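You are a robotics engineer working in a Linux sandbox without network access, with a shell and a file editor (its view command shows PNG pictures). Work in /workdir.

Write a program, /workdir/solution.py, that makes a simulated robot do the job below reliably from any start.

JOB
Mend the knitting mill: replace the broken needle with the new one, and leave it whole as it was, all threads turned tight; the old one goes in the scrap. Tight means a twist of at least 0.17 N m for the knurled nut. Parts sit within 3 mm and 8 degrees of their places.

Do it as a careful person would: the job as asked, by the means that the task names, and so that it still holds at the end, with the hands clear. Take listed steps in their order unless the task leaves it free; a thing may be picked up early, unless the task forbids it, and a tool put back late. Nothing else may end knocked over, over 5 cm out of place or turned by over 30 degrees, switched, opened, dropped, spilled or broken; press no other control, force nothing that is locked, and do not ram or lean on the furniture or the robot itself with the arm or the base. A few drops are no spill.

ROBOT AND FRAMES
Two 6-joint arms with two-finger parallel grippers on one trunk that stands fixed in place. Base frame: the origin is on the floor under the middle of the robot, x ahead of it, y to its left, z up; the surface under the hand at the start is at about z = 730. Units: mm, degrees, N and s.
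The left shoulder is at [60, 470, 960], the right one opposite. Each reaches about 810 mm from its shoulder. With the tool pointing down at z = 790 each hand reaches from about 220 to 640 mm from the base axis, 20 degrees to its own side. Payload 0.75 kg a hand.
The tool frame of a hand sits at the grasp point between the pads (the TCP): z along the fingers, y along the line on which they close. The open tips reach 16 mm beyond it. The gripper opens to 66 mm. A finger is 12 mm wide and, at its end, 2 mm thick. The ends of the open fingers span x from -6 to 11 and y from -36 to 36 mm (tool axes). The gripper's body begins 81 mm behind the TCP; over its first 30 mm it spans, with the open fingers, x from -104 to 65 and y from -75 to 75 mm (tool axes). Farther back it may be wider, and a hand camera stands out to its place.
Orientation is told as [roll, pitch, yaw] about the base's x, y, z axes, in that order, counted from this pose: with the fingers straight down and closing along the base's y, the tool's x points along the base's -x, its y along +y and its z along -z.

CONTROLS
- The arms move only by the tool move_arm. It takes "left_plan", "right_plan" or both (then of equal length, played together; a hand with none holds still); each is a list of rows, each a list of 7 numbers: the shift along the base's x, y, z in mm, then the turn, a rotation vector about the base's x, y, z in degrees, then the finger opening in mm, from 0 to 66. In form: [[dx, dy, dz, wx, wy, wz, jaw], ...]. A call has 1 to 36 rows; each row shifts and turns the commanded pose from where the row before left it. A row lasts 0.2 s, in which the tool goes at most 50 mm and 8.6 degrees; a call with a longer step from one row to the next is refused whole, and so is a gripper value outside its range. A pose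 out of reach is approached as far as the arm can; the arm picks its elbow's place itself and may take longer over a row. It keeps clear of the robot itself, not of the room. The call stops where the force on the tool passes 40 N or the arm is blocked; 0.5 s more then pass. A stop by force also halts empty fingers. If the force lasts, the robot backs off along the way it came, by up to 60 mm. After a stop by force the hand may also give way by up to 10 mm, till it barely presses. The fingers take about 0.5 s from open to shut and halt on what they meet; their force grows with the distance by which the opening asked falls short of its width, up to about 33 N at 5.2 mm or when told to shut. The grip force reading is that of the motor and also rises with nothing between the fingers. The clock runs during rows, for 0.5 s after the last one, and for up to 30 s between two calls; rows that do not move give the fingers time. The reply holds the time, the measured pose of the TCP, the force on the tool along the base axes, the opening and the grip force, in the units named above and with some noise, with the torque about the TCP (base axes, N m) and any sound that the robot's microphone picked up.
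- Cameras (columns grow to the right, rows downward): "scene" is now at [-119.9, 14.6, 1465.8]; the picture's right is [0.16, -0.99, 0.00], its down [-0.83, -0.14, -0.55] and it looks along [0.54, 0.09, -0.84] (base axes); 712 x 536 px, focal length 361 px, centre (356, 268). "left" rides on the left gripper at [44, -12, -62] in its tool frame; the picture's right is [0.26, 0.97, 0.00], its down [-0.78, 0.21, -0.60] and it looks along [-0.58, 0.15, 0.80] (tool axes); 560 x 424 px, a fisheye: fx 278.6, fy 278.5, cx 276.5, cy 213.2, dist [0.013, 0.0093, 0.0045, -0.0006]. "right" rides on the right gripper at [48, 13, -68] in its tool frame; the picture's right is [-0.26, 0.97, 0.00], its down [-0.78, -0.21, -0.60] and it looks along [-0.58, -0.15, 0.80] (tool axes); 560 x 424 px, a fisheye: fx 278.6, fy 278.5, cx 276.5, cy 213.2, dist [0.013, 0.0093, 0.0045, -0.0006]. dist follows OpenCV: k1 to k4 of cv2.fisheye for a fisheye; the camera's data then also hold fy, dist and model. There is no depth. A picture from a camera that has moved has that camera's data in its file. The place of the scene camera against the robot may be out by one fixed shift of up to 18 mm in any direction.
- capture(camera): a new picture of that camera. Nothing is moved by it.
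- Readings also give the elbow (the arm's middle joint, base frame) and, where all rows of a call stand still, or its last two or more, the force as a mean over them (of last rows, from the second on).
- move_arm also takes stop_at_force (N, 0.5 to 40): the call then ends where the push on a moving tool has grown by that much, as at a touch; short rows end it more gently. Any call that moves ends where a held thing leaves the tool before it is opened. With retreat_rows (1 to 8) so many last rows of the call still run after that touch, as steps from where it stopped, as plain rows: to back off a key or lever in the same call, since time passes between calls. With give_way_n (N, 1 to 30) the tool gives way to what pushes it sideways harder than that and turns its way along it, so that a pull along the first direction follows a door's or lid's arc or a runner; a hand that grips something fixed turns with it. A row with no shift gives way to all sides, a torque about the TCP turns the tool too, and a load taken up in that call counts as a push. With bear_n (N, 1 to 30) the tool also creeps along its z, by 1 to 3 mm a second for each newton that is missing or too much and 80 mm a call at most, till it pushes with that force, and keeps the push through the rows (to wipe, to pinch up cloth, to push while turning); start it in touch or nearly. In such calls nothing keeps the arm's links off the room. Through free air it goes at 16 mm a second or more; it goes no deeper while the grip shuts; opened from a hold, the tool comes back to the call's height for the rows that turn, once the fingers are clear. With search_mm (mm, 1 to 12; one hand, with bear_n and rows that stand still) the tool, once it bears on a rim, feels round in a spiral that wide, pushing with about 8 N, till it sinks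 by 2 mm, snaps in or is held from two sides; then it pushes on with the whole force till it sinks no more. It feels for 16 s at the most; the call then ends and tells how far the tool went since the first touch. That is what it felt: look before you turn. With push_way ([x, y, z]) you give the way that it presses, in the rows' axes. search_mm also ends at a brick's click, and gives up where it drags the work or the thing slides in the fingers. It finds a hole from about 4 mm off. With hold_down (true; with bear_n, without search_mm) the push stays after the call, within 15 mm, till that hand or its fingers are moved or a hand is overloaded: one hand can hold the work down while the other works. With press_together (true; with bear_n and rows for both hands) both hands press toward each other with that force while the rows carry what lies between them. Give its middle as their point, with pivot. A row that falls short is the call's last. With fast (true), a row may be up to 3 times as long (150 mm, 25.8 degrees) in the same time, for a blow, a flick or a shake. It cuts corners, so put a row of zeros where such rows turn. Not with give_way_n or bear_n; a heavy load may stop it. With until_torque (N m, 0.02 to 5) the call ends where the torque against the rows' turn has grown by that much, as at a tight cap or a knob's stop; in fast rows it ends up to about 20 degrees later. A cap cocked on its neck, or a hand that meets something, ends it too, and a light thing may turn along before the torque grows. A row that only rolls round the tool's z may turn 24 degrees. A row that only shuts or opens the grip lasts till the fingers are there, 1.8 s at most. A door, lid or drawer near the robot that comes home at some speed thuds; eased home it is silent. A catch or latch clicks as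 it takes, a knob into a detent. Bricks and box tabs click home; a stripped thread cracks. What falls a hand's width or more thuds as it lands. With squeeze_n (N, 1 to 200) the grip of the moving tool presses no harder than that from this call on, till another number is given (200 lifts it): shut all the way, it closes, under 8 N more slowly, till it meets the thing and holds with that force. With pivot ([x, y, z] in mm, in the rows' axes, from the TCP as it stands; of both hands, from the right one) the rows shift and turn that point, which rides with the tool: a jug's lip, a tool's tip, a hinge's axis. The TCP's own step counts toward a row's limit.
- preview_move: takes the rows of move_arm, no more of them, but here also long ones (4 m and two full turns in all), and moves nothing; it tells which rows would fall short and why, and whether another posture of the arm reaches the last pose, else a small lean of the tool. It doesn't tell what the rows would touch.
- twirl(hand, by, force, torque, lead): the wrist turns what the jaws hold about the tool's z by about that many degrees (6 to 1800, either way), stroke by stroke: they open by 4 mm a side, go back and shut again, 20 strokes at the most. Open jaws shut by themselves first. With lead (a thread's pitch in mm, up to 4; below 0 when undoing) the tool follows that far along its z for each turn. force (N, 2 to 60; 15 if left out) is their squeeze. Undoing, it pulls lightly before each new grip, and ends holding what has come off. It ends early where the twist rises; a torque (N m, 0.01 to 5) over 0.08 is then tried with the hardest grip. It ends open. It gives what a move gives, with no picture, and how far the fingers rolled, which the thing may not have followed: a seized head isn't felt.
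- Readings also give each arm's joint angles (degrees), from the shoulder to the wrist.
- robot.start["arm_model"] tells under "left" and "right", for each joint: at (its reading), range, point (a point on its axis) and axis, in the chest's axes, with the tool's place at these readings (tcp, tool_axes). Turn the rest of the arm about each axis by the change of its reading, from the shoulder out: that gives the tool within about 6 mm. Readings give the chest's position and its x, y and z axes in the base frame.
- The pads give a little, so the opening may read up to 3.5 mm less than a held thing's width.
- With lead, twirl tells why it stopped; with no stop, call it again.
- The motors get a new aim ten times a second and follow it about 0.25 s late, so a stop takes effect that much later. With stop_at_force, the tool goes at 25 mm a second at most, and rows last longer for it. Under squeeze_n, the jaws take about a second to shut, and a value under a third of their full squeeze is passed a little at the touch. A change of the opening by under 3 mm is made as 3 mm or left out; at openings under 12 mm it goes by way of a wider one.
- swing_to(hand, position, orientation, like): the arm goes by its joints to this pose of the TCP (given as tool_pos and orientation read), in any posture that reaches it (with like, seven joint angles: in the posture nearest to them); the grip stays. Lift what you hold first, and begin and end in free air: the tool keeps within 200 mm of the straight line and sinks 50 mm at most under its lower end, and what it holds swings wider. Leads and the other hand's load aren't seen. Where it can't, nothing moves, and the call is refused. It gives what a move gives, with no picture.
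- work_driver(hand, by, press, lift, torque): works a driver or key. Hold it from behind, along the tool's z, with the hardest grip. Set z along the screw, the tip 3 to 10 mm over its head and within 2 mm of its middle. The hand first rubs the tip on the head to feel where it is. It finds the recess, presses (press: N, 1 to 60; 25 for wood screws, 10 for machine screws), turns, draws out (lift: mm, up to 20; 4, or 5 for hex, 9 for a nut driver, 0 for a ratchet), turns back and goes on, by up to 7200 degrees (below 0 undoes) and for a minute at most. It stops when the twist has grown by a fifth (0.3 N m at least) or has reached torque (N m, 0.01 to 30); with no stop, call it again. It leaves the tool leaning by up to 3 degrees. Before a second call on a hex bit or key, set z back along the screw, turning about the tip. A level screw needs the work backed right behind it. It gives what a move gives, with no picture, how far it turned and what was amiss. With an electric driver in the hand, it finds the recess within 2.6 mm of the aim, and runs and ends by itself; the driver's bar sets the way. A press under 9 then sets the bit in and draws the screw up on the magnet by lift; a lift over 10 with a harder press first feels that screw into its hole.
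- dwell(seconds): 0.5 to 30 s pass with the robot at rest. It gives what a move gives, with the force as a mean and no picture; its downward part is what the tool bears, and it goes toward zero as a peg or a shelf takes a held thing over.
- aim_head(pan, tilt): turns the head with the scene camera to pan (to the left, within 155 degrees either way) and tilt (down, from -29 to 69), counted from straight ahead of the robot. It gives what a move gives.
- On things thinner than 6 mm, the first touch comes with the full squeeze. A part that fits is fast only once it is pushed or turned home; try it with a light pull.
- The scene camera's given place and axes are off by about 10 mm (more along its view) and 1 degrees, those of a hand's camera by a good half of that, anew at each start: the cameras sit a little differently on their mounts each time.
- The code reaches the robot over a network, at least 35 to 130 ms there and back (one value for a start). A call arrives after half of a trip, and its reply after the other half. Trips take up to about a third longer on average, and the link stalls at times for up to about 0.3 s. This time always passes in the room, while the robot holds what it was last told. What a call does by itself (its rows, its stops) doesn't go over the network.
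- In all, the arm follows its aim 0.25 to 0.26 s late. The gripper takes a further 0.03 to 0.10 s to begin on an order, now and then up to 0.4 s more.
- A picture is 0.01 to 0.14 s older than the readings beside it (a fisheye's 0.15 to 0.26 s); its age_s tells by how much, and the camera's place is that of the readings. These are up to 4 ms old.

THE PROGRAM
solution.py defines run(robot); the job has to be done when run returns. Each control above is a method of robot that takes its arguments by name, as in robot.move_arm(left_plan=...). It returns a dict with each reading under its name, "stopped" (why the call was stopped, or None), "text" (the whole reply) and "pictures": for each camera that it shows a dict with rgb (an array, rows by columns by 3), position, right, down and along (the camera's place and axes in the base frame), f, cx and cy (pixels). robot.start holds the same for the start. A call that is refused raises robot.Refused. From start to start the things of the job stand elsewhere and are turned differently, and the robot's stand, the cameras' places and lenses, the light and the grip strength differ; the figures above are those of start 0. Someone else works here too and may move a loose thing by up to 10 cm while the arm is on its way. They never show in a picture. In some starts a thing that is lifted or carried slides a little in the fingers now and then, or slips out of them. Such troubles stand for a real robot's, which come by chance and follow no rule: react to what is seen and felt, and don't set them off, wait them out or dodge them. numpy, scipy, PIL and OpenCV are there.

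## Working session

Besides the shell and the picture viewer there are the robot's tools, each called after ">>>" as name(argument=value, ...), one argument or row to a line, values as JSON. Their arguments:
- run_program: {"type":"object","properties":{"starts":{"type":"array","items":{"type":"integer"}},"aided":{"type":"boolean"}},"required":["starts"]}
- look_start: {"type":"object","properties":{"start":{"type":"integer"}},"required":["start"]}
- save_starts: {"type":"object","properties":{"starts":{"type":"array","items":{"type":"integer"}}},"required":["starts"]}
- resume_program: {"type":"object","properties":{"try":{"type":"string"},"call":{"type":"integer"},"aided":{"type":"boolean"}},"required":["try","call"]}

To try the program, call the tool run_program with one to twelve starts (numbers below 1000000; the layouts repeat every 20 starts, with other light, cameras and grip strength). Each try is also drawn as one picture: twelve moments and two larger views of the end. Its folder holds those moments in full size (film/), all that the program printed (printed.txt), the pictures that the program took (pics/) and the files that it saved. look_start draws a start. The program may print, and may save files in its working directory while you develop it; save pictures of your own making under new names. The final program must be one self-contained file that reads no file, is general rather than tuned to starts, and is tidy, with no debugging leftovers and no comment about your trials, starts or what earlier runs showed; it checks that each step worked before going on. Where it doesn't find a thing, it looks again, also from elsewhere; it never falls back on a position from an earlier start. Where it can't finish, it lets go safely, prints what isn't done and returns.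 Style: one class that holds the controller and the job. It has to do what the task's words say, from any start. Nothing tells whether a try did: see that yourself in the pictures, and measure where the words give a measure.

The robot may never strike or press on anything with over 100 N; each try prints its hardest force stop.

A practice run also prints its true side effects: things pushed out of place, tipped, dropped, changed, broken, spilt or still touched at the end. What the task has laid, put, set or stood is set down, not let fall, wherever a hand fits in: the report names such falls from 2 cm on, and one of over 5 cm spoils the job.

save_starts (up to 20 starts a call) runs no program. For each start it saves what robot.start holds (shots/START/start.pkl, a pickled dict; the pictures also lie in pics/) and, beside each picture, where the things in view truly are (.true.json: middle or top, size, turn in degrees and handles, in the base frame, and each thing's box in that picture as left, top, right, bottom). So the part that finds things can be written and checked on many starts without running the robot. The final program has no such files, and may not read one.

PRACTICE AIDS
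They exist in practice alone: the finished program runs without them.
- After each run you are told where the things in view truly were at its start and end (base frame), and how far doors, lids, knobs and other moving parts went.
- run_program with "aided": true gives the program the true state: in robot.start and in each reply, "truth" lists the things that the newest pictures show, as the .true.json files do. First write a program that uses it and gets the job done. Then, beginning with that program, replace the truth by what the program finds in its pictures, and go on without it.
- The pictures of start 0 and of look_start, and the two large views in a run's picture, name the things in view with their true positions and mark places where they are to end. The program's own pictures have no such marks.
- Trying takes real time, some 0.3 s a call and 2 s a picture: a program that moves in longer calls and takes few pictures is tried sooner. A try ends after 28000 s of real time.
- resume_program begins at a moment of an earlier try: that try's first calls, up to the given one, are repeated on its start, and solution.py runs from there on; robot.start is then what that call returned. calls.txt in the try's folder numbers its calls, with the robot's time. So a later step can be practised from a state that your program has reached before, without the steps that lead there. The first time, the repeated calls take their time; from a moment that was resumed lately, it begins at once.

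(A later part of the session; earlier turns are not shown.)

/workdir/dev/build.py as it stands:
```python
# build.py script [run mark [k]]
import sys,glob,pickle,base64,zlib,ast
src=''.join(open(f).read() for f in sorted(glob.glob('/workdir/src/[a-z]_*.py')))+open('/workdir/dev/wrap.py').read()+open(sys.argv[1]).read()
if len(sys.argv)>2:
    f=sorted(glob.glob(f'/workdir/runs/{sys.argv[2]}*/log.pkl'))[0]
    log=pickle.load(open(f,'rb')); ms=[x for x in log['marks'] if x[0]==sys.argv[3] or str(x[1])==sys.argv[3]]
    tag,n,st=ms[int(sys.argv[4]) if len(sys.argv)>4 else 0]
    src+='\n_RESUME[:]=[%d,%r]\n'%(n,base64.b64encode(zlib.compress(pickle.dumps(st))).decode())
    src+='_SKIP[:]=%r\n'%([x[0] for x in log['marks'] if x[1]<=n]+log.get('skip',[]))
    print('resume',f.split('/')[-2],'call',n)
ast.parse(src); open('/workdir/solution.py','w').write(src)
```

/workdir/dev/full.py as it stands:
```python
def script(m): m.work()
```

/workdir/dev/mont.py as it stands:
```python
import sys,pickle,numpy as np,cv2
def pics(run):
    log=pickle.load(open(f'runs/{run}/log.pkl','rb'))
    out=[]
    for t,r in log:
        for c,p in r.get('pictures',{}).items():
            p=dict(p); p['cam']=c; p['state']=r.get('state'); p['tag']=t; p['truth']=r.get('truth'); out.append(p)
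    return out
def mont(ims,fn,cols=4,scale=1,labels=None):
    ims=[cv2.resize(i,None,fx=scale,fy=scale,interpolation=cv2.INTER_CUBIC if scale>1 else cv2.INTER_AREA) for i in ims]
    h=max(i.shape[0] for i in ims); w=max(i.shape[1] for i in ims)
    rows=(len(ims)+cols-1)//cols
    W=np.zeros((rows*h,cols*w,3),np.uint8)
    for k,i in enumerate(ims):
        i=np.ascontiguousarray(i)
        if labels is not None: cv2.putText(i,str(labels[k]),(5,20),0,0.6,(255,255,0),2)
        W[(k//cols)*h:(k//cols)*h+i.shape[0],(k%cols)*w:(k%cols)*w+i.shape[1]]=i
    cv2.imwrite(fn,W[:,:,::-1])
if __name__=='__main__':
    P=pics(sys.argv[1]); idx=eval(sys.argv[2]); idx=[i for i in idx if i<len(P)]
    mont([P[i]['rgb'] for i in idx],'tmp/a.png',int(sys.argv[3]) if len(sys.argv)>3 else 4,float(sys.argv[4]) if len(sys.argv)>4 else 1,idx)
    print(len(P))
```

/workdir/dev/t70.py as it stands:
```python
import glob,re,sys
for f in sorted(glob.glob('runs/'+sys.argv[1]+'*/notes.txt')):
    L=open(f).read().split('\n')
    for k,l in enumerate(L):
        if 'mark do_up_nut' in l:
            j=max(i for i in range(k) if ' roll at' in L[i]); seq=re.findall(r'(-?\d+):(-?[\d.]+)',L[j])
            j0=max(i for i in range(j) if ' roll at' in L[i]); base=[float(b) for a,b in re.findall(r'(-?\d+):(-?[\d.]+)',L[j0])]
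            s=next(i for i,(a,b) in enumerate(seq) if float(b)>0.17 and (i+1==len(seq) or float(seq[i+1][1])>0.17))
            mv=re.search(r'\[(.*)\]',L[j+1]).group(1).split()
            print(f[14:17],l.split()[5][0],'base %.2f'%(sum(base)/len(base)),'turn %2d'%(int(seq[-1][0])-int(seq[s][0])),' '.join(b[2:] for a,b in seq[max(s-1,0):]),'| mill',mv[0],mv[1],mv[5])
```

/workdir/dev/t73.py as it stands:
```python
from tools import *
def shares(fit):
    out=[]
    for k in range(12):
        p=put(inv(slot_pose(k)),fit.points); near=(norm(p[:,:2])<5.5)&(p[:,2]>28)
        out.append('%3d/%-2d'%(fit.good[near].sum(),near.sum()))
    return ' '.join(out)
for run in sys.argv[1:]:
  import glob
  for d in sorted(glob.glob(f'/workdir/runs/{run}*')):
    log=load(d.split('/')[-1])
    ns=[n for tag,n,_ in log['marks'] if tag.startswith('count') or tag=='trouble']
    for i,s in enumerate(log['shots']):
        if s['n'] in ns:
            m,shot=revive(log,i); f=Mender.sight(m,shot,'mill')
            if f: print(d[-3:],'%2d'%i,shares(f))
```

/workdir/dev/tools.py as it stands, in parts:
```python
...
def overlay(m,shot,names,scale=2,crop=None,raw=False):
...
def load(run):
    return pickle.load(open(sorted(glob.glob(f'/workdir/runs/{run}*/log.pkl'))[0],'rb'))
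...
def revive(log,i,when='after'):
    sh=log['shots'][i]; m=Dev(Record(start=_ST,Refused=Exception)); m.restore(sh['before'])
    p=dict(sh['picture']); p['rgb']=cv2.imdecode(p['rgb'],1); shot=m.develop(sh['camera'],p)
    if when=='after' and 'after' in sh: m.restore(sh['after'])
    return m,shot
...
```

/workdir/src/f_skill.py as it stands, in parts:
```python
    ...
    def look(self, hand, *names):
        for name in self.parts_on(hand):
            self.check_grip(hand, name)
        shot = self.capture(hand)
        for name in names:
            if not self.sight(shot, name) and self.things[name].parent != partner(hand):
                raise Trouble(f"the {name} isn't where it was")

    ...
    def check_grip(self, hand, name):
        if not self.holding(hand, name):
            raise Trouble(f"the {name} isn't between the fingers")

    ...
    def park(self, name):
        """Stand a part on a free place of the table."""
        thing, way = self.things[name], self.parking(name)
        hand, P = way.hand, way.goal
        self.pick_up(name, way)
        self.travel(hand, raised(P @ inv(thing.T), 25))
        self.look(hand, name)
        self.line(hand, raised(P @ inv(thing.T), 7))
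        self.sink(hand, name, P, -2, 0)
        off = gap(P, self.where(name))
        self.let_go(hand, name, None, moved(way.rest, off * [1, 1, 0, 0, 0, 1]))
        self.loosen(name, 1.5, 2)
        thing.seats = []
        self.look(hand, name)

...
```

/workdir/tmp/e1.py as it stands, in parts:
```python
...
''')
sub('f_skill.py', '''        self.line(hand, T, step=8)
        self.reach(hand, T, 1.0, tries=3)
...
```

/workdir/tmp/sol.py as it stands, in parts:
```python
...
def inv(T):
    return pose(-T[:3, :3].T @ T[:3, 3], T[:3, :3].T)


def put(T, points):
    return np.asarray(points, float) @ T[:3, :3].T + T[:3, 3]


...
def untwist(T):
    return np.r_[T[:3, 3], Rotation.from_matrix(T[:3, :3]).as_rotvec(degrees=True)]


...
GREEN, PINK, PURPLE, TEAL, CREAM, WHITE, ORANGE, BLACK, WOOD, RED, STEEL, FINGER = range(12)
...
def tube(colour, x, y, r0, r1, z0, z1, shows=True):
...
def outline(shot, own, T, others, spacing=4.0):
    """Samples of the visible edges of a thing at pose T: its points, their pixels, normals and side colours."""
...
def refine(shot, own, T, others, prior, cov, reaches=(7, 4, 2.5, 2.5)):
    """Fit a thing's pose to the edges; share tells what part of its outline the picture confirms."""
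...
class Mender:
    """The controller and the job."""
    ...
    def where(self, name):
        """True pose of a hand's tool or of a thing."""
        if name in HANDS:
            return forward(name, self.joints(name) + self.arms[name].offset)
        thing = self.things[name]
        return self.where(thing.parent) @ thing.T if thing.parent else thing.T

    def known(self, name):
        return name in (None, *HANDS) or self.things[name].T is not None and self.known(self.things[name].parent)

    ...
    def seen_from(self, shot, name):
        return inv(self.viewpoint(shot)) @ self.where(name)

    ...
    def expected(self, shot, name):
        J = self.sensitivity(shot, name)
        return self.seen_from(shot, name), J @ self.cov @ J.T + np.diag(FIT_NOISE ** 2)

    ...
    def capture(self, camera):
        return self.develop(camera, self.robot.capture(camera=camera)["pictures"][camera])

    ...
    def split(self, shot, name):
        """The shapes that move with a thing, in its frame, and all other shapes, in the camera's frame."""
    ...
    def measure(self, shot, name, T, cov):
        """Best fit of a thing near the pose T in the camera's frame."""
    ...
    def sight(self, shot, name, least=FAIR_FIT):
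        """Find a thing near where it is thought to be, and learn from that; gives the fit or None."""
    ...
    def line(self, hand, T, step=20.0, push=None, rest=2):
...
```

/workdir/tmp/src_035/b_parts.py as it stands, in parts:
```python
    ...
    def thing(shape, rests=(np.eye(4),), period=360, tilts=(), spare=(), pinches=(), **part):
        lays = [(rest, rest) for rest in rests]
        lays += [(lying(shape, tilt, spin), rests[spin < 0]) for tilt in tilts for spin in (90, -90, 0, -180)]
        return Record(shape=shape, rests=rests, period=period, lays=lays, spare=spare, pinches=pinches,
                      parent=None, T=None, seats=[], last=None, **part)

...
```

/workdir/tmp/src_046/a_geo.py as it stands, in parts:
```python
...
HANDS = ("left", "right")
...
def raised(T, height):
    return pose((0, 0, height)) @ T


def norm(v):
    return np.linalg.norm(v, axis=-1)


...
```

```bash
cd /workdir && rm -rf runs/048_*/pics; awk '/mark do_up_nut left/,0' runs/048_start420/notes.txt | grep -v scene | cut -c1-170 | head -24; for s in 422 429; do echo $s; grep -B6 -A7 TROUBLE runs/048_start$s/notes.txt | grep -v scene | cut -c1-170; done; grep -B4 -A3 '  !.*stop' runs/048_start424/notes.txt | cut -c1-250
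```

```text
377 1227 == mark do_up_nut left nut t 685.0
377 1228 grip right right nut [ 0.  0. 24.  0. -0. 90.] [ 46.  36. 100.  -0.  44.  13.]
380 1234 pic 61 right right nut True 0.92 0.79 [-2.3 -0.1  0.1  0.   0.   0.2]
384 1239   draw -0.0 [-0.3 -0.2  4.6 -0.   0.1  0.2] [6.6, 7.8, -9.4] 21.8
385 1241   draw -0.0 [-0.9 -0.8  8.8 -0.2  0.2  0.2] [7.4, 6.6, -8.1] 21.8
388 1248 pic 62 right mill True 0.71 0.88 [ 2.3 -0.3 -0.3  0.  -0.   0.2]
388 1248 pic 62 right right nut False 0.0 0.0 [-0. -0. -0. -0. -0.  0.]
388 1248 TROUBLE Trouble("the right nut isn't where it was") ['do_up_nut', 'enter', 'look']
388 1248 == mark trouble t 706.0
389 1250   draw -0.0 [-0.7 -2.9 35.3 -0.1  0.1 -0.1] [-1.8, -0.9, -9.5] 21.8
390 1251   draw -0.0 [-1.4 -1.4 45.6 -0.3  0.2  0.1] [-0.4, -2.5, -7.5] 21.8
391 1253   draw -0.0 [-1.   0.1 57.5 -0.1  0.2  0.1] [-1.7, -3.1, -8.5] 21.8
392 1254   draw -0.0 [-1.5 -0.9 62.5 -0.2  0.2  0.1] [0.5, -1.8, -8.2] 21.8
394 1260 == mark recovered t 715.2
396 1267 pic 64 right mill True 0.73 0.85 [ 0.2  0.2 -0.1  0.  -0.   0. ]
396 1267 pic 64 right right nut False 0.0 0.0 [-0. -0. -0. -0.  0. -0.]
396 1267 TROUBLE Trouble("the right nut isn't where it was") ['do_up_nut', 'enter', 'look']
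396 1267 == mark trouble t 720.4
397 1269   draw -0.0 [-0.7 -0.9 37.5 -0.1  0.1 -0.2] [-0.7, -2.7, -8.9] 21.8
398 1270   draw -0.0 [-0.6 -0.6 47.7 -0.2  0.2 -0.2] [-0.4, -2.6, -9.0] 21.8
399 1271   draw -0.0 [-0.2 -0.2 59.9 -0.2  0.2  0.1] [-1.7, -2.7, -7.6] 21.8
400 1273   draw -0.0 [-0.7 -0.1 65.1 -0.2  0.2  0.1] [-0.9, -1.9, -9.0] 21.8
402 1278 == mark recovered t 729.6
404 1285 pic 66 right mill True 0.73 0.85 [ 0.1 -0.1  0.   0.  -0.  -0. ]
422
303  966   sink 0.0 [ 0.1 -0.8  0.9 -0.1  0.2 -0.1] [2.9, 4.9, 5.7]
307  978 pic 55 right mill True 0.86 0.72 [ 0.1 -0.1 -0.  -0.  -0.   0. ]
307  978 pic 55 right ring True 0.91 0.71 [ 0.1 -0.3  0.2  0.  -0.1  0.1]
307  978 == mark fit_ring ring t 576.1
307  978 grip left left nut [  0.   0.  24.  -0.  -0. -60.] [-53.  40.  91.   0.  49. -16.]
310  987 pic 56 left left nut False 0.0 0.0 [-0.  0. -0. -0. -0.  0.]
310  987 TROUBLE Trouble("the left nut isn't where it was") ['do_up_nut', 'fetch', 'pick_up', 'grip', 'grip', 'close_in', 'look']
310  987 == mark trouble t 586.5
314  996 pic 58 left spot left nut True [282.  91. 730.  -0.   0.   0.]
316 1000 pic 59 left spot left nut True [281.  91. 730.  -0.  -0.   0.]
316 1000 == mark recovered t 599.6
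429
402 1188   roll at [  1.   94.  114.9] 21.3 -154:0.20 -152:0.26 -151:0.29 -148:0.29 -147:0.34 -144:0.40 -142:0.34
413 1227 pic 65 left mill True 0.78 0.71 [ 0.8  0.4  0.2 -0.   0.  -0.3]
413 1227 pic 65 left left nut True 0.91 1.0 [ 0.2  0.2 -1.1 -0.1  0.1 -0. ]
413 1227 == mark do_up_nut left nut t 704.2
413 1227 grip right right nut [ 0.  0. 24.  0. -0. 60.] [ 46.  32. 107.  -0.  41.  11.]
416 1234 pic 66 right right nut False 0.0 0.0 [-0. -0. -0.  0. -0.  0.]
416 1234 TROUBLE Trouble("the right nut isn't where it was") ['do_up_nut', 'fetch', 'pick_up', 'grip', 'grip', 'close_in', 'look']
416 1234 == mark trouble t 713.4
420 1243 pic 68 right spot right nut True [ 278. -149.  750.   -9.  180.    0.]
422 1247 pic 69 right spot right nut True [ 277. -150.  730.    0.    0.   -4.]
422 1247 == mark recovered t 724.5
486 1616   press right 8 [102.6   2.2 127.2] [-6.2, -6.6, 18.9]
487 1622   press right 10 [104.1   2.4 126.6] [2.8, 1.5, 23.4]
488 1626   press right 12 [103.8   1.9 126.6] [2.4, 2.5, 28.1]
489 1631   press right 14 [103.6   1.7 126.6] [5.9, 4.8, 31.1]
490 1635   ! move_arm ['t: 877.4', 'heard: snap', 'stops so far: 1, the hardest at 44 N', 'stopped in row 3 (right hand): the force on the tool passed its limit at 44 N (the readings are from after the stop); the commanded pose is now the measured on
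490 1635   press right 16 [103.4   1.1 126.9] [-0.7, -0.3, 4.2]
495 1647 pic 78 right mill True 0.88 0.8 [ 0.8  0.1 -0.2 -0.   0.  -0.6]
495 1647 pic 78 right guide True 0.96 0.97 [ 0.1 -0.   0.4 -0.2 -0.   0. ]
```

```bash
cd /workdir && cat dev/v.py; cat > dev/t75.py <<'E'
from tools import *
ims=[]
for run,i,name in (('048_start420',62,'right nut'),('048_start422',56,'left nut'),('048_start429',66,'right nut'),('048_start424',-1,'mill')):
    log=load(run); m,shot=revive(log,i,'after'); print(run,untwist(m.seen_from(shot,name)).round(1),untwist(inv(m.things[name].T)).round(1), m.where(name)[:3,3])
    ims.append(overlay(m,shot,[name]))
cv2.imwrite('/workdir/tmp/a.png',np.vstack([np.hstack(ims[:2]),np.hstack(ims[2:])])[...,::-1])
E
grep -n "def overlay" -A14 dev/tools.py; grep -n "def mont" -A8 dev/tools.py
```

```text
from tools import *
# v.py run idx cols scale [names|-] [crop]
log=load(sys.argv[1]); idx=[i for i in eval(sys.argv[2]) if i<len(log['shots'])]; ims=[]
for i in idx:
    m,shot=revive(log,i); names=sys.argv[5].split(',') if len(sys.argv)>5 else [n for n in dict.fromkeys(f[0] for f in log['shots'][i]['fits'])]
    names=[n for n in names if n!='-']
    im=overlay(m,shot,names,float(sys.argv[4]),raw=True)
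    if len(sys.argv)>6:
        x0,x1,y0,y1=[int(v*float(sys.argv[4])) for v in eval(sys.argv[6])]; im=im[y0:y1,x0:x1]
    ims.append(im)
mont(ims,'tmp/a.png',int(sys.argv[3]),1,idx)
10:def overlay(m,shot,names,scale=2,crop=None,raw=False):
11-    rgb=shot.lens['rgb'] if raw else shot.rgb.clip(0,255).astype(np.uint8)
12-    im=cv2.resize(rgb,None,fx=scale,fy=scale,interpolation=cv2.INTER_CUBIC); allp=[]
13-    for n in names:
14-        if n not in HANDS and m.things[n].T is None: continue
15-        own,others=m.split(shot,n); e=outline(shot,own,m.seen_from(shot,n),others,3.)
16-        for p,a,b in zip(e.pixels,e.a,e.b):
17-            q=(p+.5)*scale-.5; allp.append(q); cv2.circle(im,(int(q[0]*16),int(q[1]*16)),10,(0,255,255) if a!=b else (255,255,0),-1,cv2.LINE_AA,4)
18-    if crop and allp:
19-        c=(np.min(allp,0)+np.max(allp,0))/2; return cv2.getRectSubPix(im,crop,tuple(float(round(x)) for x in c))
20-    return im
21-exec(open('/workdir/dev/wrap.py').read())
22-def load(run):
23-    return pickle.load(open(sorted(glob.glob(f'/workdir/runs/{run}*/log.pkl'))[0],'rb'))
24-_ST=pickle.load(open('/workdir/shots/0/start.pkl','rb'))
```

```bash
cd /workdir && sed -i 's/overlay(m,shot,\[name\])/overlay(m,shot,[name],1.4)/' dev/t75.py && cd dev && python t75.py
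```

```text
048_start420 [   2.5  -16.5   89.   -20.6 -165.2  -55.7] [   0.     0.5   24.  -127.2  127.2    0.1] [301.31 -68.68 845.51]
048_start422 [  -5.5  -44.1  140.  -134.7  -56.2  -18.6] [-352.6   43.2 -730.     0.    -0.   -23.3] [340.84 100.06 730.  ]
048_start429 [  -7.5  -44.3  138.4  -61.  -146.8  -48.8] [-384.4   18.3 -730.     0.     0.    24.8] [ 341.38 -177.62  730.  ]
048_start424 [   1.1 -137.7  227.9  -56.8 -135.8  -59.7] [-236.9  265.2 -730.    -0.     0.   -21.7] [ 318.17 -158.67  730.  ]
```

View /workdir/tmp/a.png

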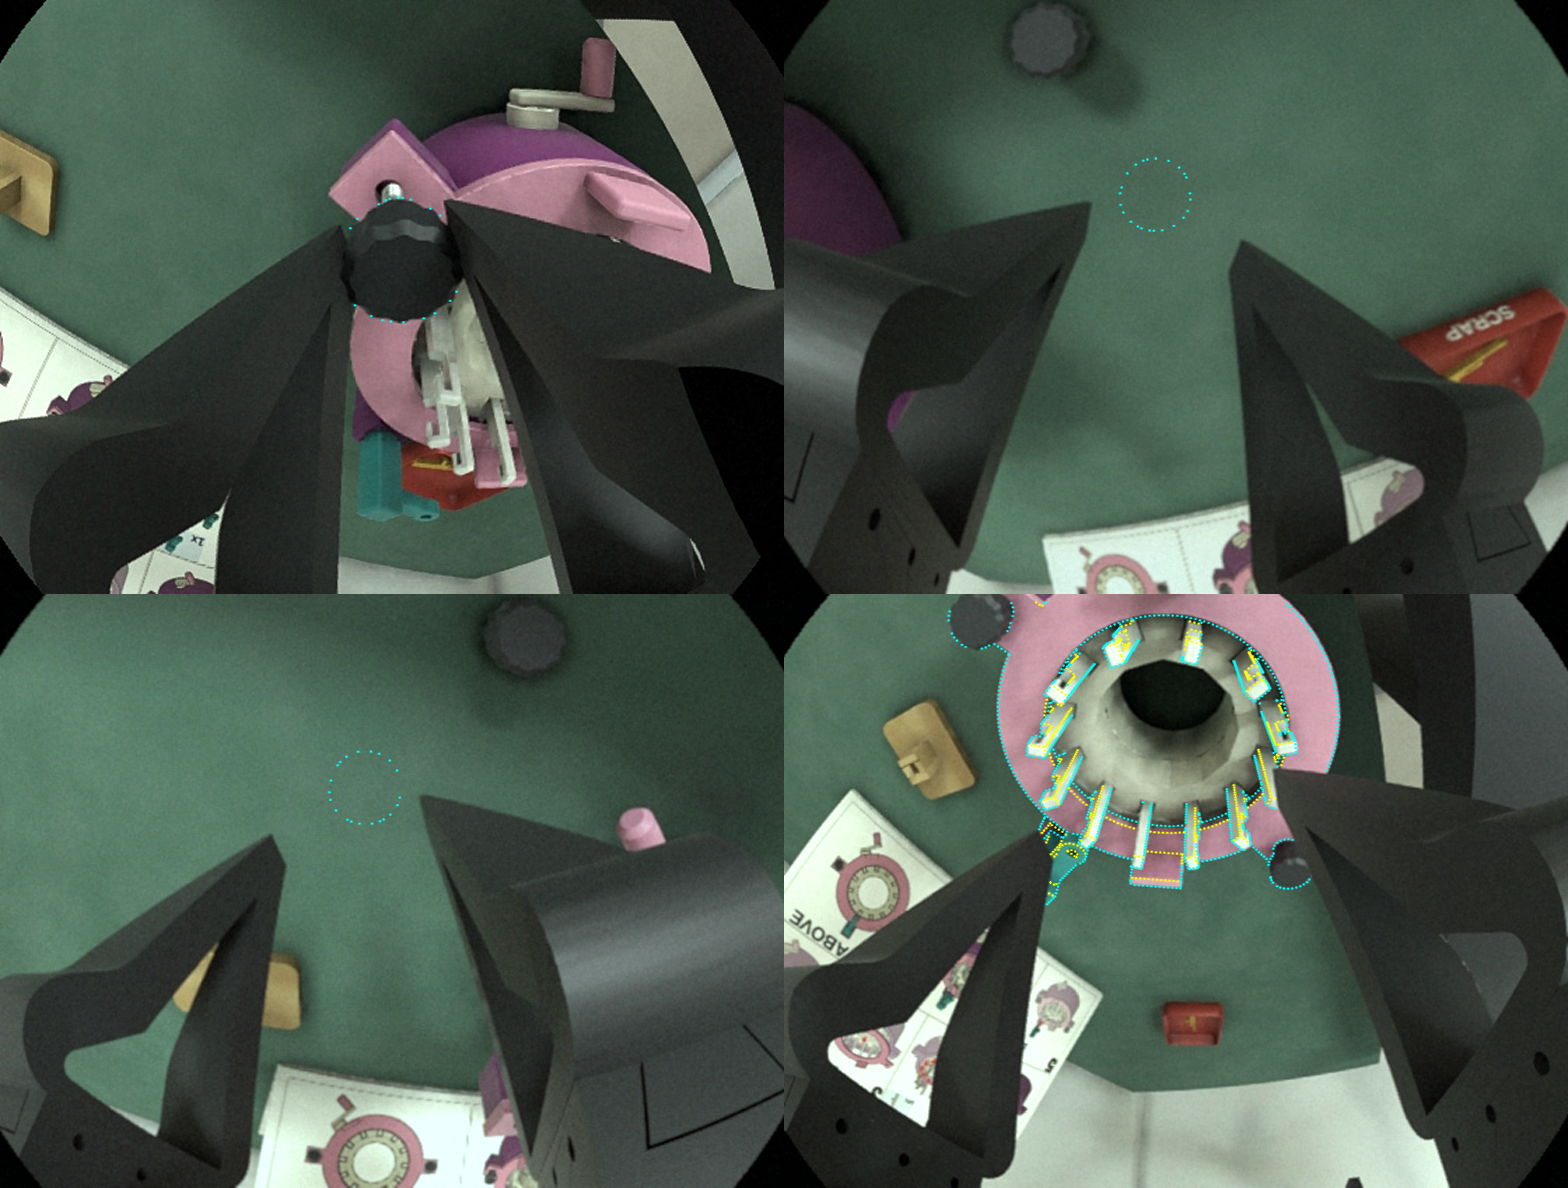

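```bash
cd /workdir && grep -n "def along" -A10 src/a_geo.py; grep -n "def tube" -A16 src/a_geo.py; cat > dev/t76.py <<'E'
from tools import *
log=load('048_start420'); m,shot=revive(log,62,'after'); name='right nut'
own,others=m.split(shot,name); T,cov=m.expected(shot,name)
for sp in (4,3,2): 
    e=outline(shot,own,T,others,sp); print(sp,len(e.a),(e.a!=e.b).sum())
print(np.sqrt(np.diag(cov)))
for r in ((7,),(7,4),(7,4,2.5)):
    f=refine(shot,own,T,others,T,cov,r); print(f.share,f.count,untwist(inv(T)@f.T))
E
cd dev; python t76.py; awk '/mark do_up_nut left/,0' ../runs/048_start420/notes.txt | grep -v "scene\|draw\|mark" | cut -c1-170 | tail -22
```

```text
218:def along(lines, counts):
219-    """Points spread over line segments, about so many on each, and their tangents."""
220-    ends = np.cumsum(counts)
221-    at = np.arange(0.5, ends[-1])
222-    i = np.searchsorted(ends, at)
223-    span = lines[i, 1] - lines[i, 0]
224-    return lines[i, 1] - span * ((ends[i] - at) / counts[i])[:, None], unit(span)
225-
226-
227-def skin(solids):
228-    """Points along the edges of the solids."""
209:def tube(colour, x, y, r0, r1, z0, z1, shows=True):
210-    a = np.linspace(0, 2 * np.pi, 97 if r1 > 30 else 33)
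211-    rims = np.array([np.c_[x + r * np.cos(a), y + r * np.sin(a), 0 * a + z] for r in (r0, r1) if r for z in (z0, z1)])
212-    lines = np.stack([rims[:, :-1], rims[:, 1:]], 2).reshape(-1, 2, 3)
213-    return Record(colour=colour, planes=None, r0=r0, r1=r1, z0=z0, z1=z1, corners=lines[::2, 0],
214-                  lines=lines if shows else lines[:0], centre=np.array([x, y, (z0 + z1) / 2]),
215-                  radius=np.hypot(r1, (z1 - z0) / 2))
216-
217-
218-def along(lines, counts):
219-    """Points spread over line segments, about so many on each, and their tangents."""
220-    ends = np.cumsum(counts)
221-    at = np.arange(0.5, ends[-1])
222-    i = np.searchsorted(ends, at)
223-    span = lines[i, 1] - lines[i, 0]
224-    return lines[i, 1] - span * ((ends[i] - at) / counts[i])[:, None], unit(span)
225-
4 5 5
3 19 19
2 33 33
[0.45 0.67 0.53 1.01 0.71 0.71]
0.0 0 [0. 0. 0. 0. 0. 0.]
0.0 0 [0. 0. 0. 0. 0. 0.]
0.0 0 [0. 0. 0. 0. 0. 0.]
388 1248 TROUBLE Trouble("the right nut isn't where it was") ['do_up_nut', 'enter', 'look']
396 1267 pic 64 right mill True 0.73 0.85 [ 0.2  0.2 -0.1  0.  -0.   0. ]
396 1267 pic 64 right right nut False 0.0 0.0 [-0. -0. -0. -0.  0. -0.]
396 1267 TROUBLE Trouble("the right nut isn't where it was") ['do_up_nut', 'enter', 'look']
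404 1285 pic 66 right mill True 0.73 0.85 [ 0.1 -0.1  0.   0.  -0.  -0. ]
404 1285 pic 66 right right nut False 0.0 0.0 [-0. -0. -0. -0.  0.  0.]
404 1285 TROUBLE Trouble("the right nut isn't where it was") ['do_up_nut', 'enter', 'look']
412 1306 pic 68 right right nut False 0.0 0.0 [ 0.  0.  0. -0. -0. -0.]
412 1306 RECOVER TROUBLE Trouble("the right nut isn't where it was") ['recover', 'park', 'look']
416 1320 pic 70 right mill True 0.75 0.87 [-0.1  0.2  0.   0.  -0.   0. ]
416 1320 pic 70 right right nut False 0.0 0.0 [ 0.  0. -0. -0.  0. -0.]
416 1320 TROUBLE Trouble("the right nut isn't where it was") ['do_up_nut', 'enter', 'look']
424 1339 pic 72 right mill True 0.75 0.88 [ 0.1 -0.2 -0.1  0.  -0.  -0. ]
424 1339 pic 72 right right nut False 0.0 0.0 [ 0.  0.  0.  0. -0. -0.]
424 1339 TROUBLE Trouble("the right nut isn't where it was") ['do_up_nut', 'enter', 'look']
432 1358 pic 74 right mill True 0.73 0.86 [-0.1  0.   0.3  0.  -0.   0. ]
432 1358 pic 74 right right nut False 0.0 0.0 [ 0. -0.  0. -0. -0.  0.]
432 1358 TROUBLE Trouble("the right nut isn't where it was") ['do_up_nut', 'enter', 'look']
441 1378 pic 76 right mill True 0.74 0.87 [ 0.1 -0.  -0.2 -0.  -0.  -0. ]
441 1378 pic 76 right right nut False 0.0 0.0 [-0. -0. -0. -0.  0. -0.]
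441 1378 TROUBLE Trouble("the right nut isn't where it was") ['do_up_nut', 'enter', 'look']
448 1395 pic 77 right right nut False 0.0 0.0 [ 0.  0.  0. -0.  0.  0.]
```

```bash
cd /workdir && grep -n "def skin" -A8 src/a_geo.py; cat > dev/t77.py <<'E'
from tools import *
import collections
res=collections.defaultdict(list)
for run in ('048_start420','048_start421','048_start424','046_start414','046_start425'):
    log=load(run)
    for i,s in enumerate(log['shots']):
        names=list(dict.fromkeys(f[0] for f in s['fits']))
        if 'after' not in s or not any('nut' in n for n in names) and i%6: continue
        m,shot=revive(log,i,'after')
        for n in names:
            if n in HANDS or not m.known(n): continue
            T,cov=m.expected(shot,n); f=Mender.measure(m,shot,n,T,cov*4)
            key=n.split()[-1]+' '+('hand' if m.things[n].parent in HANDS else str(m.things[n].parent))
            res[key].append((f.share,f.count,norm(untwist(inv(T)@f.T)[:3])))
for k,v in sorted(res.items()):
    v=np.array(v); print(k,len(v),'share',np.percentile(v[:,0],[0,10,50]),'count',np.percentile(v[:,1],[0,50]),'shift',np.percentile(v[:,2],[50,100]))
E
cd dev; time python t77.py; cd ..; python - <<'E'
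import sys; sys.path.insert(0,'dev'); from ed import *
sub('a_geo.py','97 if r1 > 30 else 33','193 if r1 > 30 else 65','corners=lines[::2, 0]','corners=lines[::4, 0]')
sub('f_skill.py','''        self.look(hand, name)
        self.line(hand, raised(P @ inv(thing.T), 7))''','''        self.check_grip(hand, name)
        self.sight(self.capture(hand), name)
        self.line(hand, raised(P @ inv(thing.T), 7))''')
E
cd dev; time python t77.py
```

```text
227:def skin(solids):
228-    """Points along the edges of the solids."""
229-    lines = np.concatenate([s.lines for s in solids])
230-    return np.concatenate([along(lines, norm(lines[:, 1] - lines[:, 0]) / 4)[0]] + [s.corners for s in solids])
231-
232-
233-def distance(solids, points, least):
234-    """About how far the nearest of the points is from the solids, if under least; below zero inside."""
235-    for s in solids:
guide hand 3 share [0.66 0.69 0.84] count [120. 123.] shift [0.05 0.13]
guide mill 5 share [0.89 0.9  0.9 ] count [63. 85.] shift [0.21 0.45]
mill None 84 share [0.58 0.72 0.81] count [270.  453.5] shift [0.19 0.95]
needle stand 2 share [0.64 0.64 0.64] count [11. 23.] shift [0.22 0.34]
nut None 20 share [0.65 0.78 0.87] count [15. 20.] shift [0.17 0.5 ]
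nut hand 37 share [0.   0.   0.85] count [ 0. 17.] shift [0.27 0.86]
nut mill 9 share [0.88 0.91 0.96] count [22. 24.] shift [0.41 0.91]
ring hand 10 share [0.66 0.69 0.78] count [ 93.  160.5] shift [0.07 0.78]
stand None 5 share [0.81 0.84 0.96] count [112. 185.] shift [0.3  0.35]
guide hand 3 share [0.66 0.7  0.85] count [130. 140.] shift [0.14 0.24]
guide mill 5 share [0.89 0.9  0.91] count [71. 85.] shift [0.27 0.38]
mill None 84 share [0.59 0.71 0.81] count [299.  502.5] shift [0.17 1.  ]
needle stand 2 share [0.64 0.64 0.64] count [11. 23.] shift [0.22 0.34]
nut None 20 share [0.69 0.78 0.85] count [36.  44.5] shift [0.24 0.82]
nut hand 37 share [0.76 0.86 0.92] count [37. 52.] shift [0.92 1.61]
nut mill 9 share [0.86 0.87 0.96] count [39. 46.] shift [0.43 1.42]
ring hand 10 share [0.71 0.74 0.81] count [137.  204.5] shift [0.09 0.75]
stand None 5 share [0.81 0.84 0.96] count [112. 185.] shift [0.3  0.35]
real	0m42.335s
user	0m52.898s
sys	0m0.456s

real	0m43.302s
user	0m53.476s
sys	0m0.527s
```

```bash
cd /workdir && cat > dev/t78.py <<'E'
from tools import *
import collections
res=collections.defaultdict(list)
for run in ('048_start423','048_start421','048_start424','046_start414','046_start425','048_start426','048_start427'):
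    log=load(run)
    for i,s in enumerate(log['shots']):
        names=[n for n in dict.fromkeys(f[0] for f in s['fits']) if 'nut' in n]
        if 'after' not in s or not names: continue
        m,shot=revive(log,i,'after')
        for n in names:
          if not m.known(n): continue
          for r in (11.5,11.3,11.1):
            m.things[n].shape=[tube(BLACK, 0, 0, 0, r, 11.5, 20), tube(BLACK, 0, 0, 0, 7.5, 0, 11.5)]
            T,cov=m.expected(shot,n); f=Mender.measure(m,shot,n,T,np.diag([2,2,2,.3,.3,.3])**2)
            key=('hand' if m.things[n].parent in HANDS else str(m.things[n].parent),r)
            d=m.eyes[shot.camera][:3,:3]@(put(f.T,(0,0,16))-put(T,(0,0,16)))
            res[key].append((f.share,*d))
for k,v in sorted(res.items()):
    v=np.array(v); print(k,len(v),v.mean(0),v.std(0))
E
cd dev; python t78.py
```

```text
('None', 11.1) 28 [ 0.81  0.59  0.04 -1.68] [0.08 0.4  0.32 0.75]
('None', 11.3) 28 [ 0.86  0.43  0.02 -1.08] [0.06 0.28 0.21 0.59]
('None', 11.5) 28 [ 0.87  0.08 -0.02 -0.13] [0.06 0.26 0.15 0.48]
('hand', 11.1) 42 [ 0.85  0.24  0.03 -0.56] [0.06 0.27 0.15 0.63]
('hand', 11.3) 42 [ 0.91 -0.03  0.01  0.04] [0.05 0.28 0.1  0.66]
('hand', 11.5) 42 [ 0.92 -0.29 -0.01  0.61] [0.05 0.31 0.12 0.71]
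('mill', 11.1) 14 [ 0.91  0.9   0.03 -2.28] [0.06 0.29 0.4  0.6 ]
('mill', 11.3) 14 [ 0.94  0.5   0.   -1.28] [0.04 0.26 0.27 0.5 ]
('mill', 11.5) 14 [ 0.94  0.09  0.   -0.23] [0.04 0.27 0.17 0.49]
```

```bash
cd /workdir && (cd dev; python t74.py 048 | head -6; python t70.py 048 | cut -c1-120; python t73.py 048); awk 'length>120' src/*.py; timeout 500 python dev/mock.py 0; python dev/build.py dev/full.py
```

```text
351 [-1.53 -0.77  0.27  1.82  3.29 46.31] [0.98 1.99 3.75 6.39]
438 75 [-0.2  0.9 -0.7] [-0.3  1.1 -1.5] [-0.7  0.8 -1.5]
422 100 [-0.1 -0.8 -0.8] [ 0.2 -0.5 -0.5] [-0.5 -1.3 -1.3]
427 332 [-0.   0.6 -0.4] [-0.  -0.1 -0.4] [-0.1  0.2 -1. ]
430 74 [ 0.1 -0.5  1.9] [-0.5  0.2  0.8] [-1.9  0.9 -0.8]
426 75 [-1.3  0.5  0.9] [-1.4  0.7 -0.5] [-0.7  1.2 -0.7]
420 62  39/41  37/46   0/0    0/0    0/0    0/0    0/0    0/1    0/0    0/0   28/35  32/34
420 64  39/40  43/50   0/0    0/0    0/0    0/0    0/0    3/3    0/0    0/0   31/45  36/42
420 66  40/41  41/47   0/0    0/0    0/0    0/0    0/0    2/3    0/0    0/0   28/45  36/40
420 70  38/39  40/47   0/0    0/0    0/0    0/0    0/0    4/5    0/0    0/0   37/46  34/38
420 72  40/40  42/48   0/0    0/0    0/0    0/0    0/0    2/4    0/0    0/0   34/46  34/43
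420 74  37/37  40/45   0/0    0/0    0/0    0/0    0/0    2/2    0/0    0/0   34/44  38/39
420 76  40/40  38/47   0/0    0/0    0/0    0/0    0/0    0/1    0/0    0/0   27/45  33/38
421 78  36/41  34/40  41/42  40/44  35/36  16/17  10/16  41/42  41/42  37/41  28/32  40/41
422 56   0/0    0/0    0/0    0/0    0/0    0/0    0/0    0/0    0/0    0/0    0/0    0/0 
422 88  46/47  44/46  37/38  47/48  47/49  12/24  12/12  35/35  44/46  34/45  39/44  37/47
423 77  39/42  33/33  44/44  46/47  41/47  46/49  37/55   8/13  52/52  36/38  44/46  36/48
424 79  41/43  32/32  41/42  43/44  26/28  41/43  41/51  10/15  51/51  42/42  44/44  45/46
426 78  42/42  35/43  39/39  40/42  43/46  36/41  46/51  45/54  13/16  49/55  44/48  43/45
427 78  43/44  39/46  32/32  42/45  45/46  36/39  14/17  33/35  10/11  45/55  46/47  46/48
429 66   0/0    0/0    0/0    0/0    0/0    0/0    0/0    0/0    0/0    0/0    0/0    0/0 
429 87  42/43  35/40  25/26  45/47  40/41  34/38  10/12   9/10  45/45  39/40  46/46  44/44
430 80  31/43  38/41  44/45  45/46  44/46  31/33  35/39  35/37  44/47  42/45  40/41  39/43
431 78  36/39  38/44  28/31  40/42  37/42  34/38  39/40  45/50   5/13  49/49  41/45  44/45
433 81  39/42  38/44  43/44  43/44  42/42  11/16  41/53  41/44  40/45  40/42  42/44  30/30
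438 81  38/42  29/29  41/45  43/44  27/30  42/47  33/53  18/18  52/55  47/49  41/44  41/44
ring goal 0 59
The mill is mended.
layout 0 calls 408 cpu 13
```

```bash
cd /workdir && python dev/t70.py 048 | cut -c1-120
```

```text
420 l base 0.06 turn 13 07 24 24 23 32 28 32 29 41 | mill 1.3 0.3 -0.5
420 r base 0.06 turn 13 07 24 24 23 32 28 32 29 41 | mill 1.3 0.3 -0.5
421 l base 0.05 turn 13 16 40 31 31 31 33 33 30 | mill 0.5 0.2 -0.4
421 r base 0.04 turn 12 09 31 30 34 30 35 35 38 | mill -0.5 -0.4 0.
422 l base 0.04 turn 14 05 21 30 32 29 29 29 37 40 | mill 0.7 0.2 -0.8
422 r base 0.09 turn 15 15 22 27 30 24 24 36 35 31 40 | mill 0.4 -0.8 0.5
423 l base 0.11 turn  8 08 27 29 33 35 46 | mill 0.8 0.6 -1.2
423 r base 0.03 turn  9 17 30 32 30 32 38 50 | mill 0.3 -0.6 0.
424 l base 0.06 turn  4 48 47 45 | mill 0.6 -1. -1.1
424 r base 0.06 turn  7 20 22 32 30 43 | mill 0.5 -1. -0.4
426 l base 0.07 turn 12 09 25 32 26 29 35 35 38 | mill 0.5 0.1 -0.
426 r base 0.08 turn 12 08 24 28 30 31 31 33 39 38 | mill -1.8 -1.7 -0.9
427 l base 0.06 turn 11 26 27 32 28 34 39 38 | mill -1. -0.3 -1.
427 r base 0.05 turn 14 10 23 32 35 33 29 35 33 37 | mill -0.2 1.3 -1.5
429 l base 0.04 turn 12 20 26 29 29 34 40 34 | mill 0.8 0.4 -0.3
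429 r base 0.05 turn 14 10 22 18 23 32 29 34 31 40 | mill -1.1 -0.4 -1.1
430 l base 0.06 turn 10 29 26 30 37 35 39 | mill 1.1 0.4 -0.
430 r base 0.04 turn 14 06 20 28 24 32 28 33 36 37 | mill -0.5 -0.1 -0.5
431 l base 0.05 turn 21 00 24 22 23 16 31 47 42 | mill 0.9 0.2 0.4
431 r base 0.05 turn  7 11 24 27 32 26 49 | mill -0. -0.8 0.1
433 l base 0.05 turn 12 11 31 29 25 33 34 36 37 | mill 0.3 -0.3 -0.1
433 r base 0.06 turn 14 16 22 25 30 33 36 33 36 36 | mill -1.4 1.1 -1.2
438 l base 0.08 turn 18 20 19 30 23 27 32 19 36 33 40 | mill 0. 0. -0.1
438 r base 0.04 turn 15 17 19 28 31 32 28 29 29 27 36 | mill -1.8 1.1 -1.3
```

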